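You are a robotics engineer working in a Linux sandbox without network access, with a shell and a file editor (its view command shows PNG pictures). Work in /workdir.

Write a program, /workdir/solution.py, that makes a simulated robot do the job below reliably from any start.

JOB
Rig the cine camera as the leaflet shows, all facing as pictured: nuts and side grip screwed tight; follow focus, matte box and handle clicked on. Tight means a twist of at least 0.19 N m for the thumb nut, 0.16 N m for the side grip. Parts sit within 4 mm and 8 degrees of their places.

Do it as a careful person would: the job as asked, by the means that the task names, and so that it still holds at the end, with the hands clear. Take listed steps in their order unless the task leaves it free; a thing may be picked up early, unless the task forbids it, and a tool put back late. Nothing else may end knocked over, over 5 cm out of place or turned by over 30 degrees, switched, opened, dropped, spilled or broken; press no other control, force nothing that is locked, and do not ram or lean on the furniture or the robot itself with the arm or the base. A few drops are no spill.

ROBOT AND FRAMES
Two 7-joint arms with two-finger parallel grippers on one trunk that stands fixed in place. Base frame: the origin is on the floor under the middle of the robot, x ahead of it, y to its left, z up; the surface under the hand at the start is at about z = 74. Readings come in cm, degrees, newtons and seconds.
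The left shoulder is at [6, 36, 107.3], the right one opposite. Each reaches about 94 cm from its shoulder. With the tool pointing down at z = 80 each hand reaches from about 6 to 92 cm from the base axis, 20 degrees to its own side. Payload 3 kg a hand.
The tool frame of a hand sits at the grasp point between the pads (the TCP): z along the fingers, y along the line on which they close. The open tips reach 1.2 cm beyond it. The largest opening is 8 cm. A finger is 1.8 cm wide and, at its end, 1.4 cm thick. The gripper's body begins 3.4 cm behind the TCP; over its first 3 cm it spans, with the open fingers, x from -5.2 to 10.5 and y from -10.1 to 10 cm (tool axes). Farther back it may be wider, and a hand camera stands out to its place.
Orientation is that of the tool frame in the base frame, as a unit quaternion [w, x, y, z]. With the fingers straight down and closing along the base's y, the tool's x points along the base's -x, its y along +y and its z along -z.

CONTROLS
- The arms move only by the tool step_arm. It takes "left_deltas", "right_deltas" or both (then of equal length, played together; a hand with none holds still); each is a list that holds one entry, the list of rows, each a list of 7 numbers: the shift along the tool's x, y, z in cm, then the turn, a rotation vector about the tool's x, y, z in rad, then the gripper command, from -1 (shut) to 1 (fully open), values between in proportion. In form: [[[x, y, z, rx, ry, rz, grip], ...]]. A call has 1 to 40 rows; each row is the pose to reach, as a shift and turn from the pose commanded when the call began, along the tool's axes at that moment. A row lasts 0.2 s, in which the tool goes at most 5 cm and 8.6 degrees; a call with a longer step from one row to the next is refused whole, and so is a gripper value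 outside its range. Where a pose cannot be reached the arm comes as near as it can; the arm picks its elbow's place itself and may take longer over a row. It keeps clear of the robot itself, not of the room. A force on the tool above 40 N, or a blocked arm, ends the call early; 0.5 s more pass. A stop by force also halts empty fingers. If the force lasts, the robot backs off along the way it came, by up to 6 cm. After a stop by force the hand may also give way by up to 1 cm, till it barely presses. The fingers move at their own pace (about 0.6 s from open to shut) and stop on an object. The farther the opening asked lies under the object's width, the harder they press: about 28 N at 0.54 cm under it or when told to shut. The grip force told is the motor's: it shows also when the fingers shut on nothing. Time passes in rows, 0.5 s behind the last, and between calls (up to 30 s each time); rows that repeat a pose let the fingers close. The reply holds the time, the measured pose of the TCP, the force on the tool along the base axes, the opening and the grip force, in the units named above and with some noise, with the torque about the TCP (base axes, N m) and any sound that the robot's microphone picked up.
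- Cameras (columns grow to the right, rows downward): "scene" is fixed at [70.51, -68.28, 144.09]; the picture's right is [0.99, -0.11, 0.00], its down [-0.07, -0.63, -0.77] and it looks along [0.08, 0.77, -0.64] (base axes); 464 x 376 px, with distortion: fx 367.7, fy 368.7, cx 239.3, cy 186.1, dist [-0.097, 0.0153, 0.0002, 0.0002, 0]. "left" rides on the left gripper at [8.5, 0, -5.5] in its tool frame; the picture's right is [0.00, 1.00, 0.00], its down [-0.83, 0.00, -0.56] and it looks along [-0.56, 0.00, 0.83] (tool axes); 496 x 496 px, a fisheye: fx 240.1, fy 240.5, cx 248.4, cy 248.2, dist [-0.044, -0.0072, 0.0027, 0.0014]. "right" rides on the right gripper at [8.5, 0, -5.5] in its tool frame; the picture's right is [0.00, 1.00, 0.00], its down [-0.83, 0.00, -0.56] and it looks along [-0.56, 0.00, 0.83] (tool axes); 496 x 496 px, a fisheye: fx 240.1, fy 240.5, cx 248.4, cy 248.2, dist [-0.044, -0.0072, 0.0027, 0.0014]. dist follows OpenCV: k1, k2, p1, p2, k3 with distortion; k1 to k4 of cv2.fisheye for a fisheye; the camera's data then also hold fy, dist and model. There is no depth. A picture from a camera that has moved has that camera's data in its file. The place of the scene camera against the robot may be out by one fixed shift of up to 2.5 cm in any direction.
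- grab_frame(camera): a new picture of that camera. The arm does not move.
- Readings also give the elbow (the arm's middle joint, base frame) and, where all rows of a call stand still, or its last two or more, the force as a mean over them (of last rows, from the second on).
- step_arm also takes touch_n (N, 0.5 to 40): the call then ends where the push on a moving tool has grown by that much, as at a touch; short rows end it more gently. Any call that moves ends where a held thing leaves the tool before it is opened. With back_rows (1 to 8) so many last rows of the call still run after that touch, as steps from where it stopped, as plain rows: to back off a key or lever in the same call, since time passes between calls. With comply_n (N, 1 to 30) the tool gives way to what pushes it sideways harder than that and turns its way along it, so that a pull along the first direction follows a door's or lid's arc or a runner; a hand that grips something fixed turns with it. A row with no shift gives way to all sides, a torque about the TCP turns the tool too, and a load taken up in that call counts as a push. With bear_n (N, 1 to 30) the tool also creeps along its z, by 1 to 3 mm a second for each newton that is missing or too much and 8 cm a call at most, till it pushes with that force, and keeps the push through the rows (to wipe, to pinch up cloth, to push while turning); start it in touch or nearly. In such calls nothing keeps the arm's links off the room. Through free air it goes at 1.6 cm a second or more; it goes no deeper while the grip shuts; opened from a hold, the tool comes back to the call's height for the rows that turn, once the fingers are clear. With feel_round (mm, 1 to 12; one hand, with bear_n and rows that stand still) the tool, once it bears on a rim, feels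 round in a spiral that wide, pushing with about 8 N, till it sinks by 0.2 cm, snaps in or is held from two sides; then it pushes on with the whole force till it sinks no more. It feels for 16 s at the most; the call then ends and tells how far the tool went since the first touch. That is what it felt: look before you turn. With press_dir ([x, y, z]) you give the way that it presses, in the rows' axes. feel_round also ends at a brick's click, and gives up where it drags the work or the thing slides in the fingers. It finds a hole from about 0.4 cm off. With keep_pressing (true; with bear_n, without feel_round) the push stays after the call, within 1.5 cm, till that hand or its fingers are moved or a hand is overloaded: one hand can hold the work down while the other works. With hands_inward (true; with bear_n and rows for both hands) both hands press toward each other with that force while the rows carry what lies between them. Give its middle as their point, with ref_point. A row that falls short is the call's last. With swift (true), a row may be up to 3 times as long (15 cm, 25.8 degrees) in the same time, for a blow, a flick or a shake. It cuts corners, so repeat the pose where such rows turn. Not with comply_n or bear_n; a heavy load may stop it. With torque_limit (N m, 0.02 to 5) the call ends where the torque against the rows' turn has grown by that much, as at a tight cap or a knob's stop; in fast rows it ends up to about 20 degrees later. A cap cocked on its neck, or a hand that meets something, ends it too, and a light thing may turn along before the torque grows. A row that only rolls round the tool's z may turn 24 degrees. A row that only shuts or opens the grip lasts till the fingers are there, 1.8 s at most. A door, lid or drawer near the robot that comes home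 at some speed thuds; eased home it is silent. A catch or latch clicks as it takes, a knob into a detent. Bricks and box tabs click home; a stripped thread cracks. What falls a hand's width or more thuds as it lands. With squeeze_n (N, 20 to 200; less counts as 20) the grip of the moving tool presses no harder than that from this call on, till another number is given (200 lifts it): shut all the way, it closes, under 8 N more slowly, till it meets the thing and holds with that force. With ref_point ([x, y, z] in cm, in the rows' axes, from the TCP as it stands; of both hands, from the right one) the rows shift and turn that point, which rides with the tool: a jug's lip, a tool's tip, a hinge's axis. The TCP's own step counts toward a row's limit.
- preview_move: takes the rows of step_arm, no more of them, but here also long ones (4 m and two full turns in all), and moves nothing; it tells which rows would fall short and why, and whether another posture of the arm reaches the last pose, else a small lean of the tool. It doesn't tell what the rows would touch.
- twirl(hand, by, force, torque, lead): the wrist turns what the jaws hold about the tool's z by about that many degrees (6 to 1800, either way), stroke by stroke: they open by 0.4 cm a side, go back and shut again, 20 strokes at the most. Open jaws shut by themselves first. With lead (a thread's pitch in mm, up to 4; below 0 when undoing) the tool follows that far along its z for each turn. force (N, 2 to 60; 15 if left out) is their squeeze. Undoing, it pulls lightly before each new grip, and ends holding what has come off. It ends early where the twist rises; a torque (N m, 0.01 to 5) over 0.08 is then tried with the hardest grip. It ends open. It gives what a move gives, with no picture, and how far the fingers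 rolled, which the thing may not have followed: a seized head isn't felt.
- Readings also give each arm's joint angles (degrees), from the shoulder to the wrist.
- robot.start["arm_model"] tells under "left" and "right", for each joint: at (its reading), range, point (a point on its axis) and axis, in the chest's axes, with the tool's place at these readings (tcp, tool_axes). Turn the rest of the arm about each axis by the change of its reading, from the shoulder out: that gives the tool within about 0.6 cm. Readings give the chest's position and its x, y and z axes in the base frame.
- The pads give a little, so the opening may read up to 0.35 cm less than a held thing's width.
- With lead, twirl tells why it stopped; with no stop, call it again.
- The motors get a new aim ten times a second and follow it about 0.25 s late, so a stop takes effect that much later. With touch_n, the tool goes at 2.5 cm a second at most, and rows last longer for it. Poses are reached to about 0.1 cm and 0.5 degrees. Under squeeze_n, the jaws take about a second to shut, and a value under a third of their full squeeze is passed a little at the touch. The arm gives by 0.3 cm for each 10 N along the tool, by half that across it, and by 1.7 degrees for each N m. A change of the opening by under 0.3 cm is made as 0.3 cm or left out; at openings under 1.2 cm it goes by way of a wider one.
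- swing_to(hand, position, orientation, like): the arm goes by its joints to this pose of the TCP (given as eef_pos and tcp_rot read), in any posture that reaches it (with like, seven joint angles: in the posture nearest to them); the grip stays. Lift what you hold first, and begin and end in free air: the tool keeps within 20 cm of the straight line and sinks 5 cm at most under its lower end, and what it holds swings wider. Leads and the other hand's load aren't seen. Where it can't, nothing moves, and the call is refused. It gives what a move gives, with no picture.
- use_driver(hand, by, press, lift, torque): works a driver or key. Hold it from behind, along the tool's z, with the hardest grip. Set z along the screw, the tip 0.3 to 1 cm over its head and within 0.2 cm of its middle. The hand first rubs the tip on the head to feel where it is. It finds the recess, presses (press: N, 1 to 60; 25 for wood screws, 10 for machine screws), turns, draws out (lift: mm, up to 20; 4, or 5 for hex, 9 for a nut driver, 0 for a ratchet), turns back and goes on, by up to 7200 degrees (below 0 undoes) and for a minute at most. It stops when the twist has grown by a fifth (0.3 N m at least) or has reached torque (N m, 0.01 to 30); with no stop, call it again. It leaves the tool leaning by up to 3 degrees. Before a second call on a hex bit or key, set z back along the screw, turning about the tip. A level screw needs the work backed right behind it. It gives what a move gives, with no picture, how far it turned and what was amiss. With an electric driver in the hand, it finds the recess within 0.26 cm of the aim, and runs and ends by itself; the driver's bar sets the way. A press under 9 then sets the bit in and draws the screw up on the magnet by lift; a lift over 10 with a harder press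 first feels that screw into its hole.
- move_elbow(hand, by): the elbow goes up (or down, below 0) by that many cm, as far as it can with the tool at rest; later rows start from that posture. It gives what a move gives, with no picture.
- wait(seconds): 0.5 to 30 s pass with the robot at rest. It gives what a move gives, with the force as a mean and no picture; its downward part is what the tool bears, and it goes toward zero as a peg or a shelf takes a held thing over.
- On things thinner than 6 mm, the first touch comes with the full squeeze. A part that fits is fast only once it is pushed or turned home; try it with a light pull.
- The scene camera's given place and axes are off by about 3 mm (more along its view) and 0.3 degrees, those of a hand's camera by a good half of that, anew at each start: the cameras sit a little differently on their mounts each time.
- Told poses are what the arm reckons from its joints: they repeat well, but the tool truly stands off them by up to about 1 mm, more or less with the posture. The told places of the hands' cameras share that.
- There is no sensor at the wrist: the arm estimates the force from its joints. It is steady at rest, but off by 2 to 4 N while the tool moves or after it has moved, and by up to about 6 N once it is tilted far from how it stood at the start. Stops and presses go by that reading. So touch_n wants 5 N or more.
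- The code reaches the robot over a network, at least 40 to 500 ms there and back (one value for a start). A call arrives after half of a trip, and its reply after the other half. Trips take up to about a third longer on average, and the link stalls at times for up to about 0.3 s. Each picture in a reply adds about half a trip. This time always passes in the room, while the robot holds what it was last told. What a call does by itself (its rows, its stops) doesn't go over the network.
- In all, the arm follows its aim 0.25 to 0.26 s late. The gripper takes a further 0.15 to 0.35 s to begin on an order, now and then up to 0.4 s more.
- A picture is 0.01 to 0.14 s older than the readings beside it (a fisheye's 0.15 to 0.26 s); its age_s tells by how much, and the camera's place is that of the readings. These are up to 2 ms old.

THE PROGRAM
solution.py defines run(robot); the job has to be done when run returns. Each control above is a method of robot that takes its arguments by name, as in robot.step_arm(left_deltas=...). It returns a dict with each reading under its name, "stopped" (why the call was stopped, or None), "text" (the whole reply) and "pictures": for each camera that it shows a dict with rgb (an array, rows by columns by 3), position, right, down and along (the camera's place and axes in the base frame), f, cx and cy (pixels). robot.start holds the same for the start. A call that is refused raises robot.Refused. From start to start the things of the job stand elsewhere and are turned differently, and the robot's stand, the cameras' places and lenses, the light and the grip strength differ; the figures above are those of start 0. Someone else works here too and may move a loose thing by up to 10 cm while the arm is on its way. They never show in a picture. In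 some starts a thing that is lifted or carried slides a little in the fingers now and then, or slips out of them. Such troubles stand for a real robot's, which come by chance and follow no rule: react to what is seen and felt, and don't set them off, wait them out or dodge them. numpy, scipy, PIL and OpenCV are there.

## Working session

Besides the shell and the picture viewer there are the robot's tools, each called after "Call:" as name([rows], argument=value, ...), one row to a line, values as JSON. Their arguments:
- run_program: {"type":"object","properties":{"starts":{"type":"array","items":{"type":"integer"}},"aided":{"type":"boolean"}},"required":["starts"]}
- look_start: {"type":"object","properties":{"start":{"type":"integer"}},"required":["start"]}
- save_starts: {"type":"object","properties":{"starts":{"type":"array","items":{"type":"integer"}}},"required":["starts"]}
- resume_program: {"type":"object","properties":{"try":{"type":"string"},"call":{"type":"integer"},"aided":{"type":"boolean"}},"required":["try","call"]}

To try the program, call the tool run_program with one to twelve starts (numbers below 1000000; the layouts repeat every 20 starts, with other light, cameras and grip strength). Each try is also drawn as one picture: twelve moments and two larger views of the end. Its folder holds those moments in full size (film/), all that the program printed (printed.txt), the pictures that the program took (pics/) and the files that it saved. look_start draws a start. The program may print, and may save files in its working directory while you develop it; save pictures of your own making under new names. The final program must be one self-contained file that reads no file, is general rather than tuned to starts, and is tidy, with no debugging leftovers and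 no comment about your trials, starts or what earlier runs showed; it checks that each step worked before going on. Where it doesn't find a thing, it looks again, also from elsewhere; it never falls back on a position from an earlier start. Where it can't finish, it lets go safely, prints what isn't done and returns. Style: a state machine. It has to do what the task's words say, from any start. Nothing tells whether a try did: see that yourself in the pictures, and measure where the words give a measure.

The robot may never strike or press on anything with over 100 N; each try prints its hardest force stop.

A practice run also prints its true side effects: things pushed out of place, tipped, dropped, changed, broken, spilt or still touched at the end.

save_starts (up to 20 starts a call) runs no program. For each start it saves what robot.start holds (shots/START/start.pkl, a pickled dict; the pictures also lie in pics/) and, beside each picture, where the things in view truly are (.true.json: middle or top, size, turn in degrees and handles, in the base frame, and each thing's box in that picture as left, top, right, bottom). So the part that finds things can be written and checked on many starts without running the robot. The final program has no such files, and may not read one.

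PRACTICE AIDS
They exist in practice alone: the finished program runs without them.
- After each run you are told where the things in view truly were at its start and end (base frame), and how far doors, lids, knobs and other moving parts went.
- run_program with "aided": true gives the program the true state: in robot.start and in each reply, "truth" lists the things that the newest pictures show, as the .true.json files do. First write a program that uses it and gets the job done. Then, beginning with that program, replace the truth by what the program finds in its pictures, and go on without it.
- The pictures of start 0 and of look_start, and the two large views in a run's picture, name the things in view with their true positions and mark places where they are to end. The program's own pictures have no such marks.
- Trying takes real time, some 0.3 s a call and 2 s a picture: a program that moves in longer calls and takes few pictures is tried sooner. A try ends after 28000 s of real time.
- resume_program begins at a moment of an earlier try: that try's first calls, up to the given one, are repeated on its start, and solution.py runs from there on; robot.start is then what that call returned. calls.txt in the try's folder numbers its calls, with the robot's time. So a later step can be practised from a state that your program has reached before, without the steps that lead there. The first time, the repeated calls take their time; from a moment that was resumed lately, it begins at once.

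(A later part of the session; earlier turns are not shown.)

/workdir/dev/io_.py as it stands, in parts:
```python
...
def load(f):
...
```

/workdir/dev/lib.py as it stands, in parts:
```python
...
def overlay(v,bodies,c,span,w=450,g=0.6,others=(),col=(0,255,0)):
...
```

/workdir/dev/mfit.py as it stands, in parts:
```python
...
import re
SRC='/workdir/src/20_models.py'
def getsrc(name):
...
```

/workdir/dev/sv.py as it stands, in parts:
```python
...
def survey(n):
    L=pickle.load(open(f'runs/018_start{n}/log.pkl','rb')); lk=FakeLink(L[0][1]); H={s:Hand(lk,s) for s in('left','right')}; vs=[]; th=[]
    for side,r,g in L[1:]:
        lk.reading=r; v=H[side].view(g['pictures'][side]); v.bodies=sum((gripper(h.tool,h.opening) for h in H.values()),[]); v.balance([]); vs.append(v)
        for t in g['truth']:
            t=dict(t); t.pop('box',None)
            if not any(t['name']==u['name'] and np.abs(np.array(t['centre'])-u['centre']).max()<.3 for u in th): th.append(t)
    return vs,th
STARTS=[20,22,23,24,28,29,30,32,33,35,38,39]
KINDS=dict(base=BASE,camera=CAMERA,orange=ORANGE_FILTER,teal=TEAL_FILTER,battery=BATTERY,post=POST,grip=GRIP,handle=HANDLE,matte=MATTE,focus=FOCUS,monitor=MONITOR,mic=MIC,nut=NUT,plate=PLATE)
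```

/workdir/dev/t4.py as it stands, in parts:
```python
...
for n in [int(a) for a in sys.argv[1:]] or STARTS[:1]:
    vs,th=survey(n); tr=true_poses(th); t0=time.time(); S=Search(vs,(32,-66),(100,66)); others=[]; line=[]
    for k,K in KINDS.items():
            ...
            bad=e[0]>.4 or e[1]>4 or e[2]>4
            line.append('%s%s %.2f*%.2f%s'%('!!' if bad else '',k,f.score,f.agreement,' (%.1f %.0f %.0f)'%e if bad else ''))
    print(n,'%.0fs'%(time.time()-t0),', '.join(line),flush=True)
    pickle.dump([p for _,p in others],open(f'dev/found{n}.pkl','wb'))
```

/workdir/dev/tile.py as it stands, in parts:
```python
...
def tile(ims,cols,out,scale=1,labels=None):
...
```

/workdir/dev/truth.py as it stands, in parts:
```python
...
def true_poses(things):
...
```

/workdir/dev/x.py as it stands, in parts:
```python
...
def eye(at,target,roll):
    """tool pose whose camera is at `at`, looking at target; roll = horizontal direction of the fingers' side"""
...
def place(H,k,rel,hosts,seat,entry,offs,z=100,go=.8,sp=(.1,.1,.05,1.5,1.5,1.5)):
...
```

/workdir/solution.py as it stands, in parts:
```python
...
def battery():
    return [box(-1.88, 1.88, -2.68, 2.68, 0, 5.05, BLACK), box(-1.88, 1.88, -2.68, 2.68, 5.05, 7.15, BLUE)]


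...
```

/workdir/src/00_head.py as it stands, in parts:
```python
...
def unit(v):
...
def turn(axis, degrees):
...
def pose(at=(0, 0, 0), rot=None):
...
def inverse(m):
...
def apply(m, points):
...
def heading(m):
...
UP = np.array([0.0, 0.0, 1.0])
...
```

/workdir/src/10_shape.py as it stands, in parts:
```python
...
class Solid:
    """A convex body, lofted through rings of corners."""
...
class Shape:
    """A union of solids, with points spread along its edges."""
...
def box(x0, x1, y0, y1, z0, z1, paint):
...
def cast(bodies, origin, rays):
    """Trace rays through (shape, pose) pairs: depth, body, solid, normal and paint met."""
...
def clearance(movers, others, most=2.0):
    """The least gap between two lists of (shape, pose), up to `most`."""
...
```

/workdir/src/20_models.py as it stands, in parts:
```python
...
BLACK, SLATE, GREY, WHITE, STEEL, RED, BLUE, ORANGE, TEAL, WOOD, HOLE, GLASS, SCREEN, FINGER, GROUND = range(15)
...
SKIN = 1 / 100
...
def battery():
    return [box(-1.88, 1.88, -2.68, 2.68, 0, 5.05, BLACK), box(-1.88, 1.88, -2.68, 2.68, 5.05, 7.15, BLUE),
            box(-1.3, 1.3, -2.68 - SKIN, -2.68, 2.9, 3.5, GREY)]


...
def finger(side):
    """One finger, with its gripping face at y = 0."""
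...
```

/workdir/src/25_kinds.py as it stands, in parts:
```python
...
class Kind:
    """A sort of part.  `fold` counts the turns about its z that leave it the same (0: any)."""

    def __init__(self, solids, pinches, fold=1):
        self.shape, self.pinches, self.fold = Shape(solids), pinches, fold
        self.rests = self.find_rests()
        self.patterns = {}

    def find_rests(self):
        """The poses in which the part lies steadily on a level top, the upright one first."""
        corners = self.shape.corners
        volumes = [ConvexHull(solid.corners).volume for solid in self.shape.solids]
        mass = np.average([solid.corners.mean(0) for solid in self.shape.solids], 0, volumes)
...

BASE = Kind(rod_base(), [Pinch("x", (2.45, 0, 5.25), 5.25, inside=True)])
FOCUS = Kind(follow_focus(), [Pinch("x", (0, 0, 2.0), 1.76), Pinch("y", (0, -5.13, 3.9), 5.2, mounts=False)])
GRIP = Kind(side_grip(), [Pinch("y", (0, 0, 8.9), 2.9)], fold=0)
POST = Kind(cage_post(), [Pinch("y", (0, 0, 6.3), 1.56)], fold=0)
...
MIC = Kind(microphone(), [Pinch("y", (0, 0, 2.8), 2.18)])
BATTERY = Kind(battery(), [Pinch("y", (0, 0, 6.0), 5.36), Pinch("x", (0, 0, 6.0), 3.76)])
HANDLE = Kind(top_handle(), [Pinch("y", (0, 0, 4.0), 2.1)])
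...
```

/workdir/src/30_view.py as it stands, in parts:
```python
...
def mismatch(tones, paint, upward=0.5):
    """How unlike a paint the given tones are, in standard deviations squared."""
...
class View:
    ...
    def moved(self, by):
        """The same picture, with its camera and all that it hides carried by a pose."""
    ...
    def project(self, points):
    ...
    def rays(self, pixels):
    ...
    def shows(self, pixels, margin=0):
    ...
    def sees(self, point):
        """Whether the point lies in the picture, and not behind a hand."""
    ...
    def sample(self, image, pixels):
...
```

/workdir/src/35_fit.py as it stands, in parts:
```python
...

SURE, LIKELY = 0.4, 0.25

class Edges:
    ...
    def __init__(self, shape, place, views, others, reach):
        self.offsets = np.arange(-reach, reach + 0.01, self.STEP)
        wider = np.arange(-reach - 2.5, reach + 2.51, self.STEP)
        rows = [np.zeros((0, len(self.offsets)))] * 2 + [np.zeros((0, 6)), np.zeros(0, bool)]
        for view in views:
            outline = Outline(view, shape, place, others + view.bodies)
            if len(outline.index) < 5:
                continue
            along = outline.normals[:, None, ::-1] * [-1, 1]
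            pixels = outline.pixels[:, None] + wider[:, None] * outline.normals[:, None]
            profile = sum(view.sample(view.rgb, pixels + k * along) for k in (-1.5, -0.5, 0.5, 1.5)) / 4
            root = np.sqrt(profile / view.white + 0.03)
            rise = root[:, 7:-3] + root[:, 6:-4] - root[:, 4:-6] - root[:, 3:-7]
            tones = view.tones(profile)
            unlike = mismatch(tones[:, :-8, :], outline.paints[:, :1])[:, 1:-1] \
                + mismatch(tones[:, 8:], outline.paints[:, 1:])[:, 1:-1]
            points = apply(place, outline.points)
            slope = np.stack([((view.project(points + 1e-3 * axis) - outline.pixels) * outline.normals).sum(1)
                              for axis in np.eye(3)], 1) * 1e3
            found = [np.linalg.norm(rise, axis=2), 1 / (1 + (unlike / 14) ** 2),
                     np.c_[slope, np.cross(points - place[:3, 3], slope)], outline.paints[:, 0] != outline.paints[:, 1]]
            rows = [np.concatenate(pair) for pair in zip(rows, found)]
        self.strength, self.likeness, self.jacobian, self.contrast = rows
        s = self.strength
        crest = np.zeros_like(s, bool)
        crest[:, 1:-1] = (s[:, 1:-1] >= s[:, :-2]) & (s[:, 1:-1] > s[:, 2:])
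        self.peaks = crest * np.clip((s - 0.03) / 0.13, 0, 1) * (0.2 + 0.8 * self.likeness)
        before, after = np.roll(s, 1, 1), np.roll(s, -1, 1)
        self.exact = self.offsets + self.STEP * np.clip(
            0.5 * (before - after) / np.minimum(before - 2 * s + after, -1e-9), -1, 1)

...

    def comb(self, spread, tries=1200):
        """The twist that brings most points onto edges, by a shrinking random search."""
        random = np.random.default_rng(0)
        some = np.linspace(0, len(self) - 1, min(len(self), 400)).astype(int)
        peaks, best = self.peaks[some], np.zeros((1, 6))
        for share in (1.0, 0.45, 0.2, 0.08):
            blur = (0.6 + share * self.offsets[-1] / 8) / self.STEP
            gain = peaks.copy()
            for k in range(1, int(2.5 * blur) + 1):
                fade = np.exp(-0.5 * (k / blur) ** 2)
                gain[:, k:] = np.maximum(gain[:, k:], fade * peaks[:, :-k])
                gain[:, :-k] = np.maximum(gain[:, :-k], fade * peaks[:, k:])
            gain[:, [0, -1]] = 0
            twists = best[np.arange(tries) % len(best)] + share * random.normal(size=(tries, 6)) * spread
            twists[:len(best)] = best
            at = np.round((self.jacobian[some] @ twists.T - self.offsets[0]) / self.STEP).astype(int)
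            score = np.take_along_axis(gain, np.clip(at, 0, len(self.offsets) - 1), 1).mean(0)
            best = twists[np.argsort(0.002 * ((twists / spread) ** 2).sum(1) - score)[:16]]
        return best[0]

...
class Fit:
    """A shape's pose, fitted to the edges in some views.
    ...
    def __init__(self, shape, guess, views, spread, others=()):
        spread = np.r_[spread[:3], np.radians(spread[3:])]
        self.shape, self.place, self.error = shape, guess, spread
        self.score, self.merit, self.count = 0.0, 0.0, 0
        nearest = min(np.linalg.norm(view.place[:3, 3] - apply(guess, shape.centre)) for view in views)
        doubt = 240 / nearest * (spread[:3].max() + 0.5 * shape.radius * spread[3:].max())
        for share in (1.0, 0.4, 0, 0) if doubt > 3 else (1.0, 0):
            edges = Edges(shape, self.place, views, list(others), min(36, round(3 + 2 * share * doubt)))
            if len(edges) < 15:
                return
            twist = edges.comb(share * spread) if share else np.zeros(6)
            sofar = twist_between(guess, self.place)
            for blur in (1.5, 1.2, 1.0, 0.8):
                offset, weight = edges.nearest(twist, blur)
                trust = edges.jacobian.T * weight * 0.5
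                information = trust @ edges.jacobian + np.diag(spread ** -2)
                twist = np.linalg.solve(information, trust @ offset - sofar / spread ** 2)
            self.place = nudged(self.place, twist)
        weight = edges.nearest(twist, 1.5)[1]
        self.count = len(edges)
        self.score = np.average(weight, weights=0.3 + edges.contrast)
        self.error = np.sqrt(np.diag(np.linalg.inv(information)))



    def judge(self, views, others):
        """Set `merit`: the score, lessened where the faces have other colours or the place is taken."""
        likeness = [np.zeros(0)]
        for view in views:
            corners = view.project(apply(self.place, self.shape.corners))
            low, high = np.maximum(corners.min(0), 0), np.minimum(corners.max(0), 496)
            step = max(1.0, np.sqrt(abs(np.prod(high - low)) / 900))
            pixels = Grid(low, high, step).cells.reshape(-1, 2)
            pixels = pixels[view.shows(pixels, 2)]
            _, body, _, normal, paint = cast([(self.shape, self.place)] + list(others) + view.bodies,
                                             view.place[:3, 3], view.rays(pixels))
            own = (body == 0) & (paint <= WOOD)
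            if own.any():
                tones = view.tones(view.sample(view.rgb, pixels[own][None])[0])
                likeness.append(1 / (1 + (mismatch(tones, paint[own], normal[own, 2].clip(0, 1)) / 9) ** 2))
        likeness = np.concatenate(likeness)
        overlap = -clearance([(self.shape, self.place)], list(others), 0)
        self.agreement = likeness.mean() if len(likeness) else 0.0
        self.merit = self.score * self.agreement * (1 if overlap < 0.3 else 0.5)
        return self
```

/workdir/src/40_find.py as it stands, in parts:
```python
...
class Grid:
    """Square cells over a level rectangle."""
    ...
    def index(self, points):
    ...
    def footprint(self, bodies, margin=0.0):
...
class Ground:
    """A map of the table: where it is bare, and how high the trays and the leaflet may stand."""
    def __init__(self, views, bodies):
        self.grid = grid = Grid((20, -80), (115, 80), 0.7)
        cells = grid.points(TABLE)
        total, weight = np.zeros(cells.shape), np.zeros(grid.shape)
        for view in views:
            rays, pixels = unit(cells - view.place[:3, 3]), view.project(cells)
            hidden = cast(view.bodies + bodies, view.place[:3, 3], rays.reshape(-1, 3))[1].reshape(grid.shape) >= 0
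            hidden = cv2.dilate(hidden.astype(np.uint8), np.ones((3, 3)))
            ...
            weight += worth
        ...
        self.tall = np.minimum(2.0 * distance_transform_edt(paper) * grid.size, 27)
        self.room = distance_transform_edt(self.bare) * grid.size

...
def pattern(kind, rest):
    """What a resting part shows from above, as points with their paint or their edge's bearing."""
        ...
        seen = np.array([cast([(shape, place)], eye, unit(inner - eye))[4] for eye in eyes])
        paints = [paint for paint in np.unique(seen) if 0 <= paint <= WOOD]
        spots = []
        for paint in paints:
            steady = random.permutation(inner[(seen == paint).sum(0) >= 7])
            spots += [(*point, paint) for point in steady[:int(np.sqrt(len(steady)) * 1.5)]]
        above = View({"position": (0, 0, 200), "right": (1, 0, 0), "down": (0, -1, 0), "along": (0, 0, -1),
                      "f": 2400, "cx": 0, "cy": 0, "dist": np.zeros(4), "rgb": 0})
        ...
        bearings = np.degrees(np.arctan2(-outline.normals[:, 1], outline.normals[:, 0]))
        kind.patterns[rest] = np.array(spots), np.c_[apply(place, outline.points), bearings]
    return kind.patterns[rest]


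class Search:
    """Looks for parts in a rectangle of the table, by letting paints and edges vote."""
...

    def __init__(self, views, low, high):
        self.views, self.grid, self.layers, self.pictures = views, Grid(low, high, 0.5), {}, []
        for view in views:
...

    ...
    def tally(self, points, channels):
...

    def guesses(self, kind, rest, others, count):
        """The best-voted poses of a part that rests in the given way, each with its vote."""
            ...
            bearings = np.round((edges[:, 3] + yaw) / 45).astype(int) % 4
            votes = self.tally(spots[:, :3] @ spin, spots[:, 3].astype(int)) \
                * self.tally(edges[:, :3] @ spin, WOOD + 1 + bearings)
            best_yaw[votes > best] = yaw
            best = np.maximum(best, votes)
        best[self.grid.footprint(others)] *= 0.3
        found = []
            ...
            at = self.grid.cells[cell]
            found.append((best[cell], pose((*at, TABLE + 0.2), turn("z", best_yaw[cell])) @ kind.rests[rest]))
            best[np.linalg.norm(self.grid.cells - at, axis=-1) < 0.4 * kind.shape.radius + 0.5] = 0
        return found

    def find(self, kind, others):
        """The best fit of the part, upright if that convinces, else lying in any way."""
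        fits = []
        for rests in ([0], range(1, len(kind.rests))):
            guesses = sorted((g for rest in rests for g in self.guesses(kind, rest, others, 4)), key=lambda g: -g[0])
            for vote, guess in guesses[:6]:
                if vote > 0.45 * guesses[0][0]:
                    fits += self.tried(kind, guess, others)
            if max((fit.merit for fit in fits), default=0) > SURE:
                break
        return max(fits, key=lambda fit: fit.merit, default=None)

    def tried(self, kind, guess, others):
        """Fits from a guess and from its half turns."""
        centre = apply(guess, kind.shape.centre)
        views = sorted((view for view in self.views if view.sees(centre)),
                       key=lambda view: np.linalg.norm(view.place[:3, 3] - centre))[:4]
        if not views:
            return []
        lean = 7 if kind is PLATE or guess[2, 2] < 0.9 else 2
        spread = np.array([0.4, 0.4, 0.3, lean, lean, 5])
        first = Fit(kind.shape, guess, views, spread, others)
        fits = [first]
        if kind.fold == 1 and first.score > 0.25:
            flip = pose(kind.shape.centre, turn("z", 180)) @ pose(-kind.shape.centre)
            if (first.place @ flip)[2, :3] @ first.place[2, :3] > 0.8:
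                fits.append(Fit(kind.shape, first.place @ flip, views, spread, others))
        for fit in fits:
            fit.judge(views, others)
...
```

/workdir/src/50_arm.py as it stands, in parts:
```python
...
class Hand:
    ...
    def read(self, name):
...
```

```bash
cd /workdir && export OMP_NUM_THREADS=1 OPENBLAS_NUM_THREADS=1; (python3 dev/t4.py 22 23 24 28 29 30 > /tmp/a.txt &  python3 dev/t4.py 32 33 35 38 39 20 > /tmp/b.txt; wait); cat /tmp/a.txt /tmp/b.txt
```

```text
22 16s base 0.48*0.80, !!camera 0.65*0.92 (0.5 0 0), !!orange 0.64*0.87 (0.5 0 1), !!teal 0.78*0.93 (0.4 0 0), !!battery 0.79*0.94 (0.4 180 0), post 0.69*0.87, post 0.67*0.85, grip 0.67*0.94, handle 0.62*0.87, !!matte 0.71*0.87 (0.5 0 0), !!focus 0.69*0.89 (0.4 0 1), monitor 0.78*0.90, mic 0.62*0.90, nut 0.75*0.95, nut 0.73*0.96, !!plate 0.55*0.92 (30.7 177 13)
23 14s !!base 0.50*0.77 (0.5 1 1), camera 0.62*0.90, orange 0.63*0.84, teal 0.65*0.87, !!battery 0.68*0.94 (0.2 177 1), !!post 0.62*0.87 (0.6 0 2), !!post 0.62*0.83 (0.4 0 1), !!grip 0.67*0.92 (0.5 0 1), handle 0.67*0.88, matte 0.73*0.89, focus 0.68*0.89, !!monitor 0.77*0.94 (0.5 1 1), !!mic 0.61*0.89 (0.6 2 1), !!nut 0.80*0.97 (0.4 0 0), !!nut 0.81*0.95 (0.4 0 0), plate 0.71*0.96
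24 11s base 0.57*0.83, camera 0.56*0.92, orange 0.55*0.81, teal 0.65*0.92, !!battery 0.83*0.94 (0.1 180 0), post 0.72*0.84, post 0.68*0.82, grip 0.72*0.93, handle 0.66*0.89, matte 0.69*0.93, focus 0.63*0.92, !!monitor 0.73*0.91 (43.6 87 1), mic 0.66*0.93, nut 0.72*0.95, nut 0.72*0.95, plate 0.73*0.98
28 11s base 0.55*0.84, camera 0.54*0.87, orange 0.59*0.82, teal 0.59*0.88, !!battery 0.67*0.92 (0.3 180 1), post 0.67*0.86, post 0.64*0.87, grip 0.66*0.91, handle 0.62*0.89, matte 0.69*0.91, focus 0.65*0.87, monitor 0.71*0.85, mic 0.60*0.91, nut 0.75*0.96, nut 0.75*0.95, plate 0.67*0.98
29 9s base 0.56*0.81, camera 0.69*0.92, orange 0.64*0.86, teal 0.70*0.88, battery 0.77*0.94, post 0.71*0.87, post 0.65*0.83, grip 0.64*0.92, handle 0.76*0.90, matte 0.71*0.90, !!focus 0.53*0.78 (1.3 0 99), monitor 0.81*0.96, mic 0.64*0.95, nut 0.83*0.97, nut 0.80*0.97, plate 0.69*0.97
30 10s base 0.53*0.80, camera 0.52*0.88, orange 0.59*0.83, teal 0.60*0.88, !!battery 0.82*0.93 (0.2 180 0), post 0.68*0.86, !!post 0.85*0.82 (0.4 0 0), grip 0.66*0.93, handle 0.60*0.86, matte 0.70*0.91, focus 0.70*0.87, monitor 0.75*0.86, mic 0.55*0.83, nut 0.74*0.96, nut 0.67*0.96, !!plate 0.44*0.93 (1.2 179 5)
32 12s base 0.55*0.83, camera 0.54*0.91, orange 0.55*0.83, teal 0.58*0.85, !!battery 0.74*0.95 (0.1 180 1), post 0.71*0.83, post 0.67*0.83, grip 0.70*0.93, handle 0.67*0.89, matte 0.61*0.90, focus 0.63*0.90, monitor 0.80*0.92, mic 0.70*0.93, nut 0.72*0.95, nut 0.69*0.94, plate 0.73*0.98
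33 16s base 0.49*0.81, !!camera 0.37*0.88 (79.2 113 88), orange 0.56*0.86, teal 0.58*0.86, !!battery 0.74*0.92 (0.2 180 1), post 0.61*0.81, post 0.58*0.84, grip 0.66*0.93, handle 0.59*0.87, matte 0.58*0.84, focus 0.61*0.88, monitor 0.76*0.88, mic 0.57*0.89, nut 0.72*0.91, nut 0.70*0.92, plate 0.67*0.97
35 11s base 0.51*0.79, camera 0.58*0.88, orange 0.61*0.81, teal 0.72*0.94, !!battery 0.84*0.93 (0.3 180 1), post 0.70*0.84, post 0.69*0.81, grip 0.76*0.93, handle 0.62*0.86, matte 0.69*0.87, focus 0.69*0.88, monitor 0.75*0.85, mic 0.69*0.94, nut 0.76*0.86, nut 0.73*0.86, plate 0.71*0.98
38 10s base 0.60*0.82, camera 0.54*0.84, orange 0.59*0.83, teal 0.65*0.91, !!battery 0.80*0.94 (0.1 180 1), post 0.68*0.88, post 0.61*0.87, grip 0.64*0.94, handle 0.61*0.89, matte 0.72*0.93, !!focus 0.50*0.87 (0.6 0 88), monitor 0.70*0.87, mic 0.60*0.90, nut 0.72*0.95, nut 0.69*0.93, !!plate 0.47*0.89 (30.2 162 21)
39 10s base 0.53*0.81, camera 0.61*0.92, orange 0.58*0.82, teal 0.70*0.91, battery 0.77*0.94, post 0.69*0.87, post 0.69*0.85, grip 0.68*0.91, handle 0.62*0.87, matte 0.73*0.93, focus 0.63*0.89, !!monitor 0.80*0.90 (0.4 0 1), !!mic 0.65*0.93 (0.5 1 0), nut 0.72*0.96, nut 0.72*0.96, plate 0.69*0.97
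20 10s !!base 0.51*0.80 (0.4 0 0), camera 0.56*0.90, orange 0.59*0.84, teal 0.60*0.88, !!battery 0.70*0.92 (0.4 179 0), post 0.64*0.86, post 0.63*0.87, grip 0.56*0.93, handle 0.61*0.89, !!matte 0.69*0.93 (0.5 1 0), focus 0.65*0.87, monitor 0.75*0.87, mic 0.65*0.90, nut 0.71*0.92, nut 0.67*0.95, plate 0.64*0.97
```

```bash
cd /workdir && cat > dev/t5.py <<'E'
from sv import *
ims=[]
order=[k for k in KINDS for _ in range(2 if k in('post','nut') else 1)]
for a in sys.argv[1:]:
    n,k=a.split(':'); vs,th=survey(int(n)); P=pickle.load(open(f'dev/found{n}.pkl','rb'))[order.index(k)]; K=KINDS[k]
    T=[T for b,T,t in true_poses(th) if b==k][0]
    for X in (P,T):
        c=apply(X,K.shape.centre); v=min((v for v in vs if v.sees(c)),key=lambda v:np.linalg.norm(v.place[:3,3]-c))
        ims.append(overlay(v,[(K.shape,X)],c,20,330))
tile(ims,4,'v/a.png')
E
python3 dev/t5.py 22:plate 24:monitor 38:plate 30:plate 33:camera 29:focus
```

```text
(no output)
```

View /workdir/v/a.png

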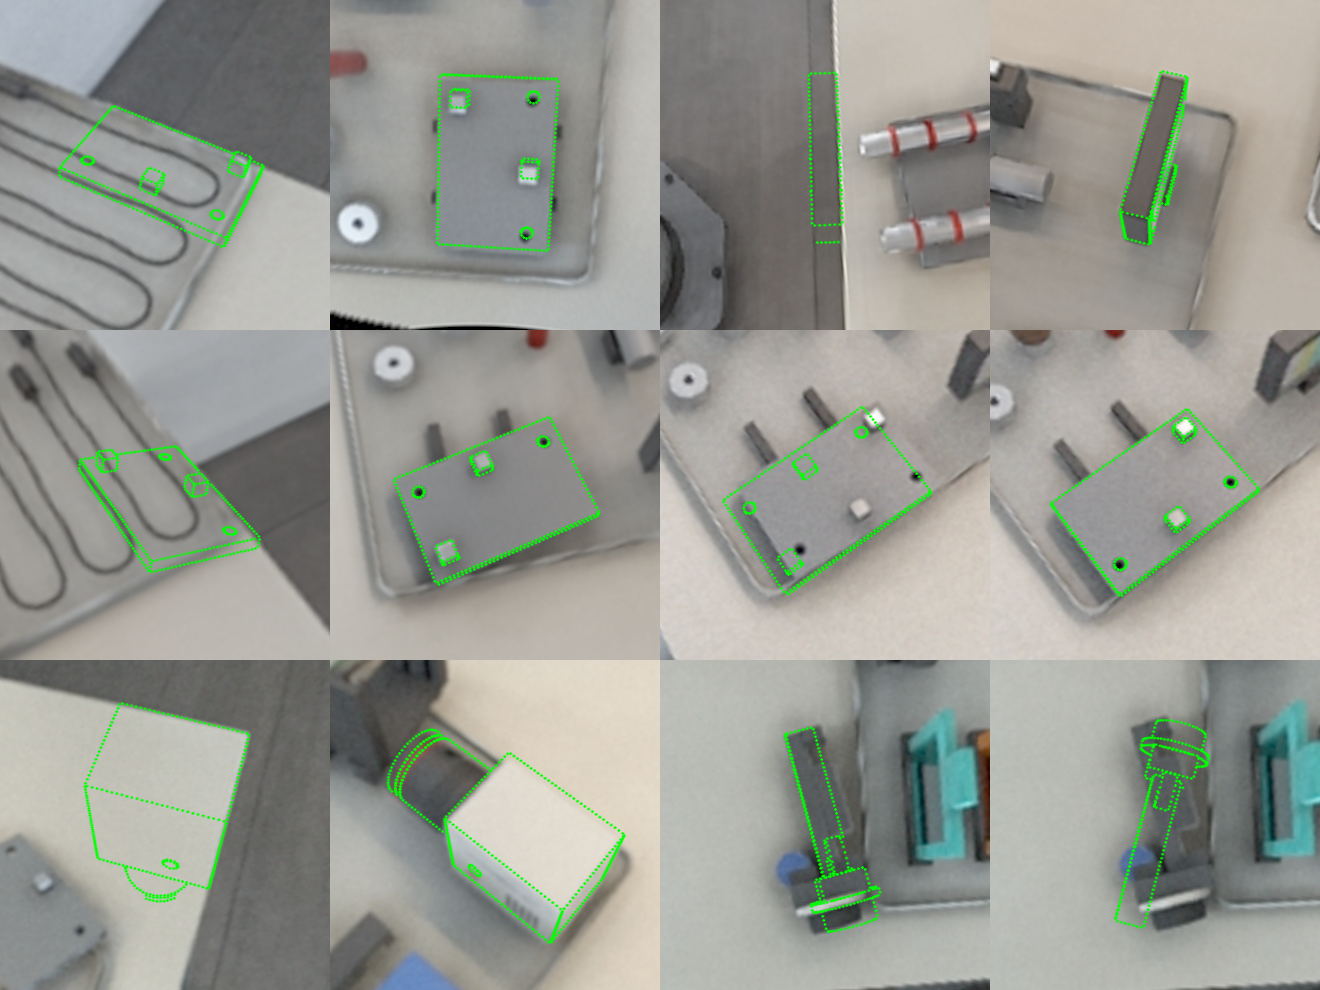

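```bash
cd /workdir && python3 - <<'E'
def sub(f,a,b):
    s=open(f).read(); assert a in s,(f,a); open(f,'w').write(s.replace(a,b))
f='src/35_fit.py'
sub(f,"[np.zeros((0, 6)), np.zeros(0, bool)]","[np.zeros((0, 6)), np.zeros(0, bool), np.zeros(0, int)]")
sub(f,"""np.c_[slope, np.cross(points - place[:3, 3], slope)], outline.paints[:, 0] != outline.paints[:, 1]]""",
"""np.c_[slope, np.cross(points - place[:3, 3], slope)],
                     outline.paints[:, 0] != outline.paints[:, 1], shape.owner[outline.index]]""")
sub(f,"self.jacobian, self.contrast = rows","self.jacobian, self.contrast, self.owner = rows")
sub(f,'''    def comb(self''','''    def telling(self):
        """How much each point says: most on small solids, where paints meet and in rare directions."""
        shifts = unit(self.jacobian[:, :3])
        rarity = (shifts @ np.linalg.inv(shifts.T @ shifts + 0.02 * len(self) * np.eye(3)) * shifts).sum(1)
        return (0.3 + self.contrast) * rarity / np.sqrt(np.bincount(self.owner)[self.owner] + 20)

    def comb(self''')
sub(f,"weights=0.3 + edges.contrast","weights=edges.telling()")
s=open(f).read(); a=s.index("    def judge")
s=s[:a]+'''    def judge(self, views, others):
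        """Set `merit`: the score, lessened where the faces have other colours or the place is taken."""
        self.agreement = agreement(self.shape, self.place, views, others)
        overlap = -clearance([(self.shape, self.place)], list(others), 0)
        self.merit = self.score * self.agreement * (1 if overlap < 0.3 else 0.5)
        return self


def agreement(shape, place, views, others):
    """How well the pictures show the body's paints where its faces would be, from 0 to 1."""
    likeness, area = np.zeros(WOOD + 1), np.zeros(WOOD + 1)
    for view in views:
        corners = view.project(apply(place, shape.corners))
        low, high = np.maximum(corners.min(0), 0), np.minimum(corners.max(0), 496)
        pixels = Grid(low, high, max(1.0, np.sqrt(abs(np.prod(high - low)) / 1500))).cells.reshape(-1, 2)
        pixels = pixels[view.shows(pixels, 2)]
        _, body, _, normal, paint = cast([(shape, place)] + list(others) + view.bodies,
                                         view.place[:3, 3], view.rays(pixels))
        own = (body == 0) & (paint <= WOOD)
        if own.any():
            tones = view.tones(view.sample(view.rgb, pixels[own][None])[0])
            np.add.at(likeness, paint[own], 1 / (1 + (mismatch(tones, paint[own], normal[own, 2].clip(0, 1)) / 7) ** 2))
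            np.add.at(area, paint[own], 1)
    seen = area >= 4
    return np.exp(np.average(np.log(likeness[seen] / area[seen] + 0.03), weights=area[seen] ** 0.3)) if seen.any() else 0.0
'''
open(f,'w').write(s)
f='src/25_kinds.py'
sub(f,"fold=1):\n        self.shape, self.pinches, self.fold = Shape(solids), pinches, fold","fold=1, perch=0.0):\n        self.shape, self.pinches, self.fold, self.perch = Shape(solids), pinches, fold, perch")
sub(f,'''the same (0: any)."""''','''the same (0: any).

    `perch` is the height of the rails on which it may lie.
    """''')
sub(f,'6.98)])','6.98)], perch=0.9)')
f='src/40_find.py'
sub(f,"def guesses(self, kind, rest, others, count):","def guesses(self, kind, rest, lift, others, count):")
sub(f,"self.tally(spots[:, :3] @ spin,","self.tally(spots[:, :3] @ spin + lift * UP,")
sub(f,"self.tally(edges[:, :3] @ spin,","self.tally(edges[:, :3] @ spin + lift * UP,")
sub(f,"TABLE + 0.2), turn","TABLE + 0.2 + lift), turn")
s=open(f).read(); a=s.index("    def find(self")
s=s[:a]+'''    def find(self, kind, others):
        """The best fit of the part, upright if that convinces, else lying in any way."""
        fits = []
        for ways in ({(0, 0), (0, kind.perch)}, [(rest, 0) for rest in range(1, len(kind.rests))]):
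            guesses = sorted((g for way in ways for g in self.guesses(kind, *way, others, 4)), key=lambda g: -g[0])
            for vote, guess in guesses[:7]:
                if vote > 0.4 * guesses[0][0]:
                    fits += self.tried(kind, guess, others)
            if max((fit.merit for fit in fits), default=0) > SURE:
                break
        return max(fits, key=lambda fit: fit.merit, default=None)

    def tried(self, kind, guess, others):
        """Fits from a guess and from its half turns."""
        shape = kind.shape
        centre = apply(guess, shape.centre)
        views = sorted((view for view in self.views if view.sees(centre)),
                       key=lambda view: np.linalg.norm(view.place[:3, 3] - centre))[:4]
        if len(views) < 2:
            return []
        lean = 7 if kind.perch or guess[2, 2] < 0.9 else 2
        spread = np.array([0.4, 0.4, 0.3, lean, lean, 5])
        fits = [Fit(shape, guess, views, spread, others).judge(views, others)]
        flipped = fits[0].place @ pose(shape.centre, turn("z", 180)) @ pose(-shape.centre)
        if kind.fold == 1 and fits[0].score > 0.25 and flipped[2, :3] @ guess[2, :3] > 0.8:
            fits.append(Fit(shape, flipped, views, spread, others).judge(views, others))
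        return fits
'''
open(f,'w').write(s)
f='src/50_arm.py'
s=open(f).read()
s+='''
    def calibrate(self, views):
        """Find how the camera truly sits on the hand, from the fingers' edges in its pictures."""
        own = [view for view in views if view.hand is self]
        jaws = Shape([Solid((solid.corners + (0, side * own[0].opening / 2, 0)).reshape(2, 4, 3), solid.paint)
                      for side in BOTH for solid in finger(side)[:3]], 0.1)
        seen = [view.moved(inverse(view.tool)) for view in own]
        for view in seen:
            view.bodies = []
        fit = Fit(jaws, np.eye(4), seen, np.array([0.2, 0.2, 0.2, 0.17, 0.17, 0.17]))
        if fit.score > LIKELY:
            self.mount = inverse(fit.place) @ self.mount
        for view in own:
            view.place = view.tool @ self.mount
'''
open(f,'w').write(s)
sub('dev/sv.py',"    return vs,th","    for h in H.values(): h.calibrate(vs)\n    return vs,th")
E
cat > dev/r4.sh <<'E'
export OMP_NUM_THREADS=1 OPENBLAS_NUM_THREADS=1; (python3 dev/t4.py 22 23 24 28 29 30 > /tmp/a.txt &  python3 dev/t4.py 32 33 35 38 39 20 > /tmp/b.txt; wait); cat /tmp/a.txt /tmp/b.txt
E
sed -i "s/line.append('%s%s %.2f\*%.2f%s'%('!!' if bad else '',k,f.score,f.agreement,/line.append('%s%s %.0f*%.0f%s'%('!!' if bad else '',k[:3],100*f.score,100*f.agreement,/" dev/t4.py; sh dev/r4.sh
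```

```text
22 11s bas 57*77, cam 64*88, ora 62*85, tea 74*94, bat 79*92, pos 70*85, pos 69*84, gri 64*96, han 61*85, mat 71*87, foc 69*80, mon 75*90, mic 65*89, nut 81*96, nut 77*97, pla 66*96
23 11s bas 55*74, cam 67*87, ora 63*83, tea 63*86, !!bat 84*92 (0.1 179 1), pos 63*86, pos 64*81, gri 67*94, han 65*88, mat 73*91, foc 68*84, !!mon 44*96 (83.7 90 29), mic 63*90, nut 81*99, nut 82*95, pla 71*95
24 11s bas 56*80, cam 55*89, ora 55*79, tea 60*92, !!bat 82*93 (0.1 180 0), pos 72*83, pos 69*80, gri 71*95, han 62*86, mat 69*93, foc 62*84, mon 75*86, mic 66*94, nut 74*96, nut 74*96, pla 74*98
28 13s bas 58*80, cam 53*83, ora 58*79, tea 58*87, !!bat 73*89 (0.1 180 0), pos 67*86, pos 64*86, gri 64*93, han 60*87, mat 69*93, foc 65*79, !!mon 31*95 (33.8 92 96), mic 63*91, nut 77*97, nut 78*96, pla 71*97
29 13s bas 58*78, cam 68*89, ora 61*84, tea 70*90, bat 79*92, pos 73*86, pos 69*81, gri 63*94, han 74*89, mat 71*89, foc 66*76, mon 80*97, mic 67*96, nut 85*99, nut 80*99, pla 71*96
30 14s bas 57*76, cam 54*84, ora 59*81, tea 58*87, !!bat 82*92 (0.1 180 0), pos 73*86, pos 87*85, gri 69*95, han 60*83, mat 69*93, foc 69*89, mon 76*83, mic 59*83, nut 81*97, nut 73*97, pla 71*93
32 13s bas 55*78, cam 52*86, ora 56*82, tea 57*84, !!bat 75*92 (0.2 180 1), pos 74*81, pos 70*82, gri 73*95, han 66*88, mat 61*90, foc 61*89, mon 83*92, !!mic 73*95 (0.5 1 1), nut 75*95, nut 74*95, pla 74*98
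33 17s bas 50*76, !!cam 28*56 (57.1 20 161), ora 57*85, tea 58*85, !!bat 75*89 (0.1 180 0), pos 63*79, pos 60*82, gri 62*95, han 58*85, mat 59*84, foc 60*83, mon 76*88, !!mic 59*87 (0.4 2 0), nut 73*90, nut 71*91, pla 68*95
35 12s bas 57*76, cam 54*77, ora 62*78, tea 69*94, !!bat 83*92 (0.1 180 1), pos 72*82, pos 70*78, gri 75*92, han 66*81, mat 68*86, foc 68*89, mon 75*85, mic 70*95, nut 78*84, nut 74*84, pla 74*99
38 15s bas 59*76, cam 51*78, ora 58*81, tea 63*92, !!bat 80*93 (0.1 180 1), pos 67*88, pos 61*86, gri 59*96, han 59*87, mat 72*95, foc 70*90, mon 71*86, mic 66*92, nut 73*96, nut 74*94, pla 68*97
39 14s bas 54*75, cam 58*88, ora 56*80, tea 65*91, bat 75*91, pos 70*83, pos 68*86, gri 68*92, han 60*85, mat 72*94, foc 61*79, mon 79*89, mic 67*94, nut 76*97, nut 74*97, pla 71*97
20 12s bas 54*75, cam 56*85, ora 57*86, tea 59*88, !!bat 71*91 (0.1 179 0), pos 70*87, pos 68*88, gri 65*96, han 63*87, mat 68*95, foc 64*88, mon 76*86, mic 70*91, nut 78*98, nut 73*92, pla 69*97
```

```bash
cd /workdir && python3 - <<'E'
def sub(f,a,b):
    s=open(f).read(); assert a in s,(f,a); open(f,'w').write(s.replace(a,b))
sub('src/20_models.py',''', 5.05, 7.15, BLUE),
            box(-1.3, 1.3, -2.68 - SKIN, -2.68, 2.9, 3.5, GREY)]''',', 5.05, 7.15, BLUE)]')
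sub('src/25_kinds.py','(0, 0, 6.0), 3.76)])','(0, 0, 6.0), 3.76)], fold=2)')
f='src/40_find.py'
sub(f,'''        self.room = distance''','''        _, labels, stats, _ = cv2.connectedComponentsWithStats(self.bare.astype(np.uint8))
        large = self.bare & (stats[labels, cv2.CC_STAT_AREA] > 0.05 * self.bare.sum())
        self.top = np.zeros(grid.shape, np.uint8)
        if large.any():
            cv2.fillConvexPoly(self.top, cv2.convexHull(np.argwhere(large)[:, ::-1].astype(np.int32)), 1)
        self.room = distance''')
sub(f,"def __init__(self, views, low, high):\n        self.views, self.grid, self.layers, self.pictures = views, Grid(low, high, 0.5), {}, []",
"def __init__(self, views, ground, low, high):\n        self.views, self.grid, self.layers, self.pictures = views, Grid(low, high, 0.5), {}, []\n        self.on_table = cv2.erode(ground.top, np.ones((3, 3)))[ground.grid.index(self.grid.cells)] > 0")
sub(f,"best[self.grid.footprint(others)] *= 0.3","best[self.grid.footprint(others) | ~self.on_table] *= 0.3")
sub('dev/t4.py',"S=Search(vs,","S=Search(vs,Ground(vs,[]),")
E
cat > dev/t6.py <<'E'
from sv import *
for a in sys.argv[1:]:
    n,k=a.split(':'); vs,th=survey(int(n)); K=KINDS[k]; S=Search(vs,Ground(vs,[]),(32,-66),(100,66))
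    T=[T for b,T,t in true_poses(th) if b==k][0]; print(a,np.round(T[:3,3],1),heading(T))
    for v,g in S.guesses(K,0,0,[],8): print('  %.2f'%v,np.round(g[:3,3],1),'%.0f'%heading(g),['%.2f'%f.merit for f in S.tried(K,g,[])])
    sp,ed=pattern(K,0); print(np.bincount(sp[:,3].astype(int)),len(ed))
E
python3 dev/t6.py 33:camera 23:monitor 28:monitor
```

```text
33:camera [70.5 18.6 74.4] -89.99999999999999
  0.40 [ 83.4 -20.9  74.2] 81 ['0.13']
  0.39 [ 75.4 -39.7  74.2] 162 ['0.10']
  0.37 [ 91.6 -40.4  74.2] -9 ['0.14', '0.11']
  0.36 [ 79.1 -23.5  74.2] 108 ['0.09']
  0.35 [70.8 18.8 74.2] -84 ['0.41', '0.04']
  0.35 [ 50.7 -60.   74.2] 0 []
  0.33 [ 84.9 -42.9  74.2] 81 ['0.18', '0.10']
  0.33 [ 86.8 -37.5  74.2] 47 ['0.12']
[13  0  0 12] 50
23:monitor [ 71.4 -47.7  74.4] -89.99999999999999
  0.44 [ 71.  -47.5  74.2] -92 ['0.72', '0.47']
  0.39 [68.5 32.  74.2] -112 ['0.21', '0.20']
  0.39 [71.  29.5 74.2] 114 ['0.24', '0.22']
  0.38 [64.5 28.5 74.2] 21 ['0.34', '0.26']
  0.35 [44.  52.  74.2] -92 []
  0.34 [51.  17.5 74.2] 10 ['0.16', '0.19']
  0.33 [ 68.  -48.5  74.2] -81 ['0.19', '0.14']
  0.32 [69.  25.  74.2] -71 ['0.20', '0.16']
[11] 50
28:monitor [ 66.7 -25.9  74.4] -85.0
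  0.45 [67.5 49.  74.2] 155 ['0.20', '0.24']
  0.44 [ 66.5 -26.   74.2] -81 ['0.61', '0.36']
  0.43 [63.  52.5 74.2] -81 ['0.34', '0.30']
  0.39 [59.5 51.5 74.2] -61 ['0.18', '0.22']
  0.39 [66.  52.5 74.2] -92 ['0.32', '0.26']
  0.39 [59.5 48.5 74.2] 10 ['0.36', '0.28']
  0.37 [69.  51.5 74.2] -30 ['0.27', '0.27']
  0.37 [49.5 38.  74.2] -92 ['0.24', '0.23']
[11] 50
```

```bash
cd /workdir && python3 - <<'E'
def sub(f,a,b):
    s=open(f).read(); assert a in s,(f,a); open(f,'w').write(s.replace(a,b))
f='src/40_find.py'
sub(f,'''            votes = self.tally(spots[:, :3] @ spin + lift * UP, spots[:, 3].astype(int)) \\
                * self.tally(edges[:, :3] @ spin + lift * UP, WOOD + 1 + bearings)
''','''            votes = self.tally(edges[:, :3] @ spin + lift * UP, WOOD + 1 + bearings)
            for paint, points in spots.items():
                votes *= (0.05 + self.tally(points @ spin + lift * UP, [paint] * len(points))) ** (1.5 / len(spots))
''')
sub(f,'''        paints = [paint for paint in np.unique(seen) if 0 <= paint <= WOOD]
        spots = []
        for paint in paints:
            steady = random.permutation(inner[(seen == paint).sum(0) >= 7])
            spots += [(*point, paint) for point in steady[:int(np.sqrt(len(steady)) * 1.5)]]
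''','''        steady = {paint: random.permutation(inner[(seen == paint).sum(0) >= 7]) for paint in range(WOOD + 1)}
        spots = {paint: points[:int(2 * np.sqrt(len(points)))] for paint, points in steady.items() if len(points) > 3}
''')
sub(f,"= np.array(spots), np.c_","= spots, np.c_")
sub(f,"others, 4)), key","others, 6)), key")
sub(f,"guesses[:7]","guesses[:10]")
sub(f,"vote > 0.4 *","vote > 0.5 *")
sub('src/35_fit.py',"SURE, LIKELY = 0.4, 0.25","SURE, LIKELY = 0.5, 0.3")
sub('src/25_kinds.py',"inside=True)])\nFOCUS","inside=True)])\ndel BASE.rests[1:]\nFOCUS")
sub('dev/t6.py',"print(np.bincount(sp[:,3].astype(int)),len(ed))","print({k:len(p) for k,p in sp.items()},len(ed))")
E
python3 dev/t6.py 33:camera 28:monitor;  sh dev/r4.sh
```

```text
33:camera [70.5 18.6 74.4] -89.99999999999999
  0.39 [ 83.4 -20.9  74.2] 81 ['0.13']
  0.34 [ 75.4 -39.7  74.2] 162 ['0.10']
  0.33 [70.8 18.8 74.2] -84 ['0.41', '0.04']
  0.33 [ 90.6 -41.2  74.2] -16 ['0.14']
  0.33 [ 79.1 -23.5  74.2] 108 ['0.09']
  0.32 [ 86.3 -33.6  74.2] 61 ['0.14']
  0.32 [ 79.9 -36.1  74.2] -104 ['0.08']
  0.30 [ 90.5 -45.5  74.2] -23 ['0.12', '0.11']
{0: 17, 3: 16} 50
28:monitor [ 66.7 -25.9  74.4] -85.0
  0.44 [ 66.5 -26.   74.2] -81 ['0.61', '0.36']
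  0.43 [63.  51.  74.2] 83 ['0.31', '0.28']
  0.43 [67.5 49.  74.2] 155 ['0.20', '0.24']
  0.40 [59.5 48.5 74.2] 10 ['0.36', '0.28']
  0.38 [58.  51.  74.2] -61 ['0.19', '0.20']
  0.38 [65.5 52.5 74.2] -92 ['0.32', '0.26']
  0.34 [69.  51.5 74.2] -40 ['0.27', '0.25']
  0.33 [51.  38.  74.2] 93 ['0.25', '0.25']
{0: 15} 50
22 14s bas 57*77, cam 64*88, ora 62*85, tea 75*94, bat 82*92, pos 70*85, pos 69*84, gri 64*96, han 61*85, mat 71*87, foc 69*80, mon 75*90, mic 65*89, nut 81*96, nut 77*97, pla 66*96
23 12s bas 55*74, cam 67*87, ora 63*83, tea 63*86, bat 84*92, pos 63*86, pos 64*81, gri 67*94, han 65*88, mat 73*91, foc 68*84, mon 76*95, mic 64*90, nut 81*99, nut 82*95, pla 71*95
24 15s bas 56*80, cam 55*89, ora 55*80, tea 60*92, bat 82*93, pos 72*83, pos 69*81, gri 71*95, han 62*86, mat 69*93, foc 62*84, mon 75*86, mic 66*94, nut 74*96, nut 74*96, pla 74*98
28 14s bas 58*80, cam 53*83, ora 58*79, tea 58*87, bat 71*89, pos 68*85, pos 64*86, gri 64*93, han 60*87, mat 69*93, foc 65*79, mon 73*84, mic 63*92, nut 77*97, nut 78*96, pla 71*97
29 14s bas 58*77, cam 68*89, ora 61*84, tea 68*88, bat 80*91, pos 73*86, pos 69*81, gri 63*94, han 74*89, mat 71*89, foc 66*76, mon 80*97, mic 67*96, nut 85*99, nut 80*99, pla 71*96
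30 19s bas 57*75, !!cam 55*85 (0.1 1 179), ora 59*81, tea 58*87, bat 82*92, pos 73*86, pos 71*86, gri 69*95, han 60*83, mat 69*93, foc 69*89, mon 76*83, mic 63*87, nut 81*97, nut 73*97, pla 71*93
32 19s bas 55*78, cam 52*86, ora 56*82, tea 57*84, bat 75*92, pos 74*81, pos 70*82, gri 73*95, han 66*88, mat 61*90, foc 61*89, mon 83*92, !!mic 73*95 (0.5 1 1), nut 75*95, nut 74*95, pla 74*98
33 22s bas 50*76, cam 50*81, ora 57*85, tea 58*85, bat 75*89, pos 63*79, pos 60*82, gri 62*95, han 58*85, mat 59*85, foc 60*83, mon 76*88, !!mic 59*87 (0.4 2 0), nut 73*90, nut 71*91, pla 68*95
35 15s bas 57*76, cam 54*77, ora 62*77, tea 69*95, bat 83*92, pos 72*82, pos 70*78, gri 75*92, han 66*81, mat 68*86, foc 68*89, mon 75*85, mic 70*95, nut 78*84, nut 74*84, pla 74*99
38 18s bas 59*76, cam 51*78, ora 58*81, tea 63*92, bat 80*93, pos 67*88, pos 61*86, gri 59*96, han 59*87, mat 73*95, foc 70*90, mon 71*86, mic 66*92, nut 73*96, nut 74*94, pla 68*97
39 16s bas 54*75, cam 58*88, ora 56*80, tea 65*91, bat 78*92, pos 70*83, pos 68*86, gri 68*92, han 60*85, mat 72*94, foc 61*79, mon 79*89, mic 67*94, nut 76*97, nut 74*97, pla 71*97
20 15s bas 55*75, cam 56*85, ora 57*86, tea 59*88, bat 71*91, pos 70*87, pos 68*88, gri 65*96, han 63*87, mat 67*95, foc 64*88, mon 76*86, mic 70*91, nut 78*98, nut 73*92, pla 69*97
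```

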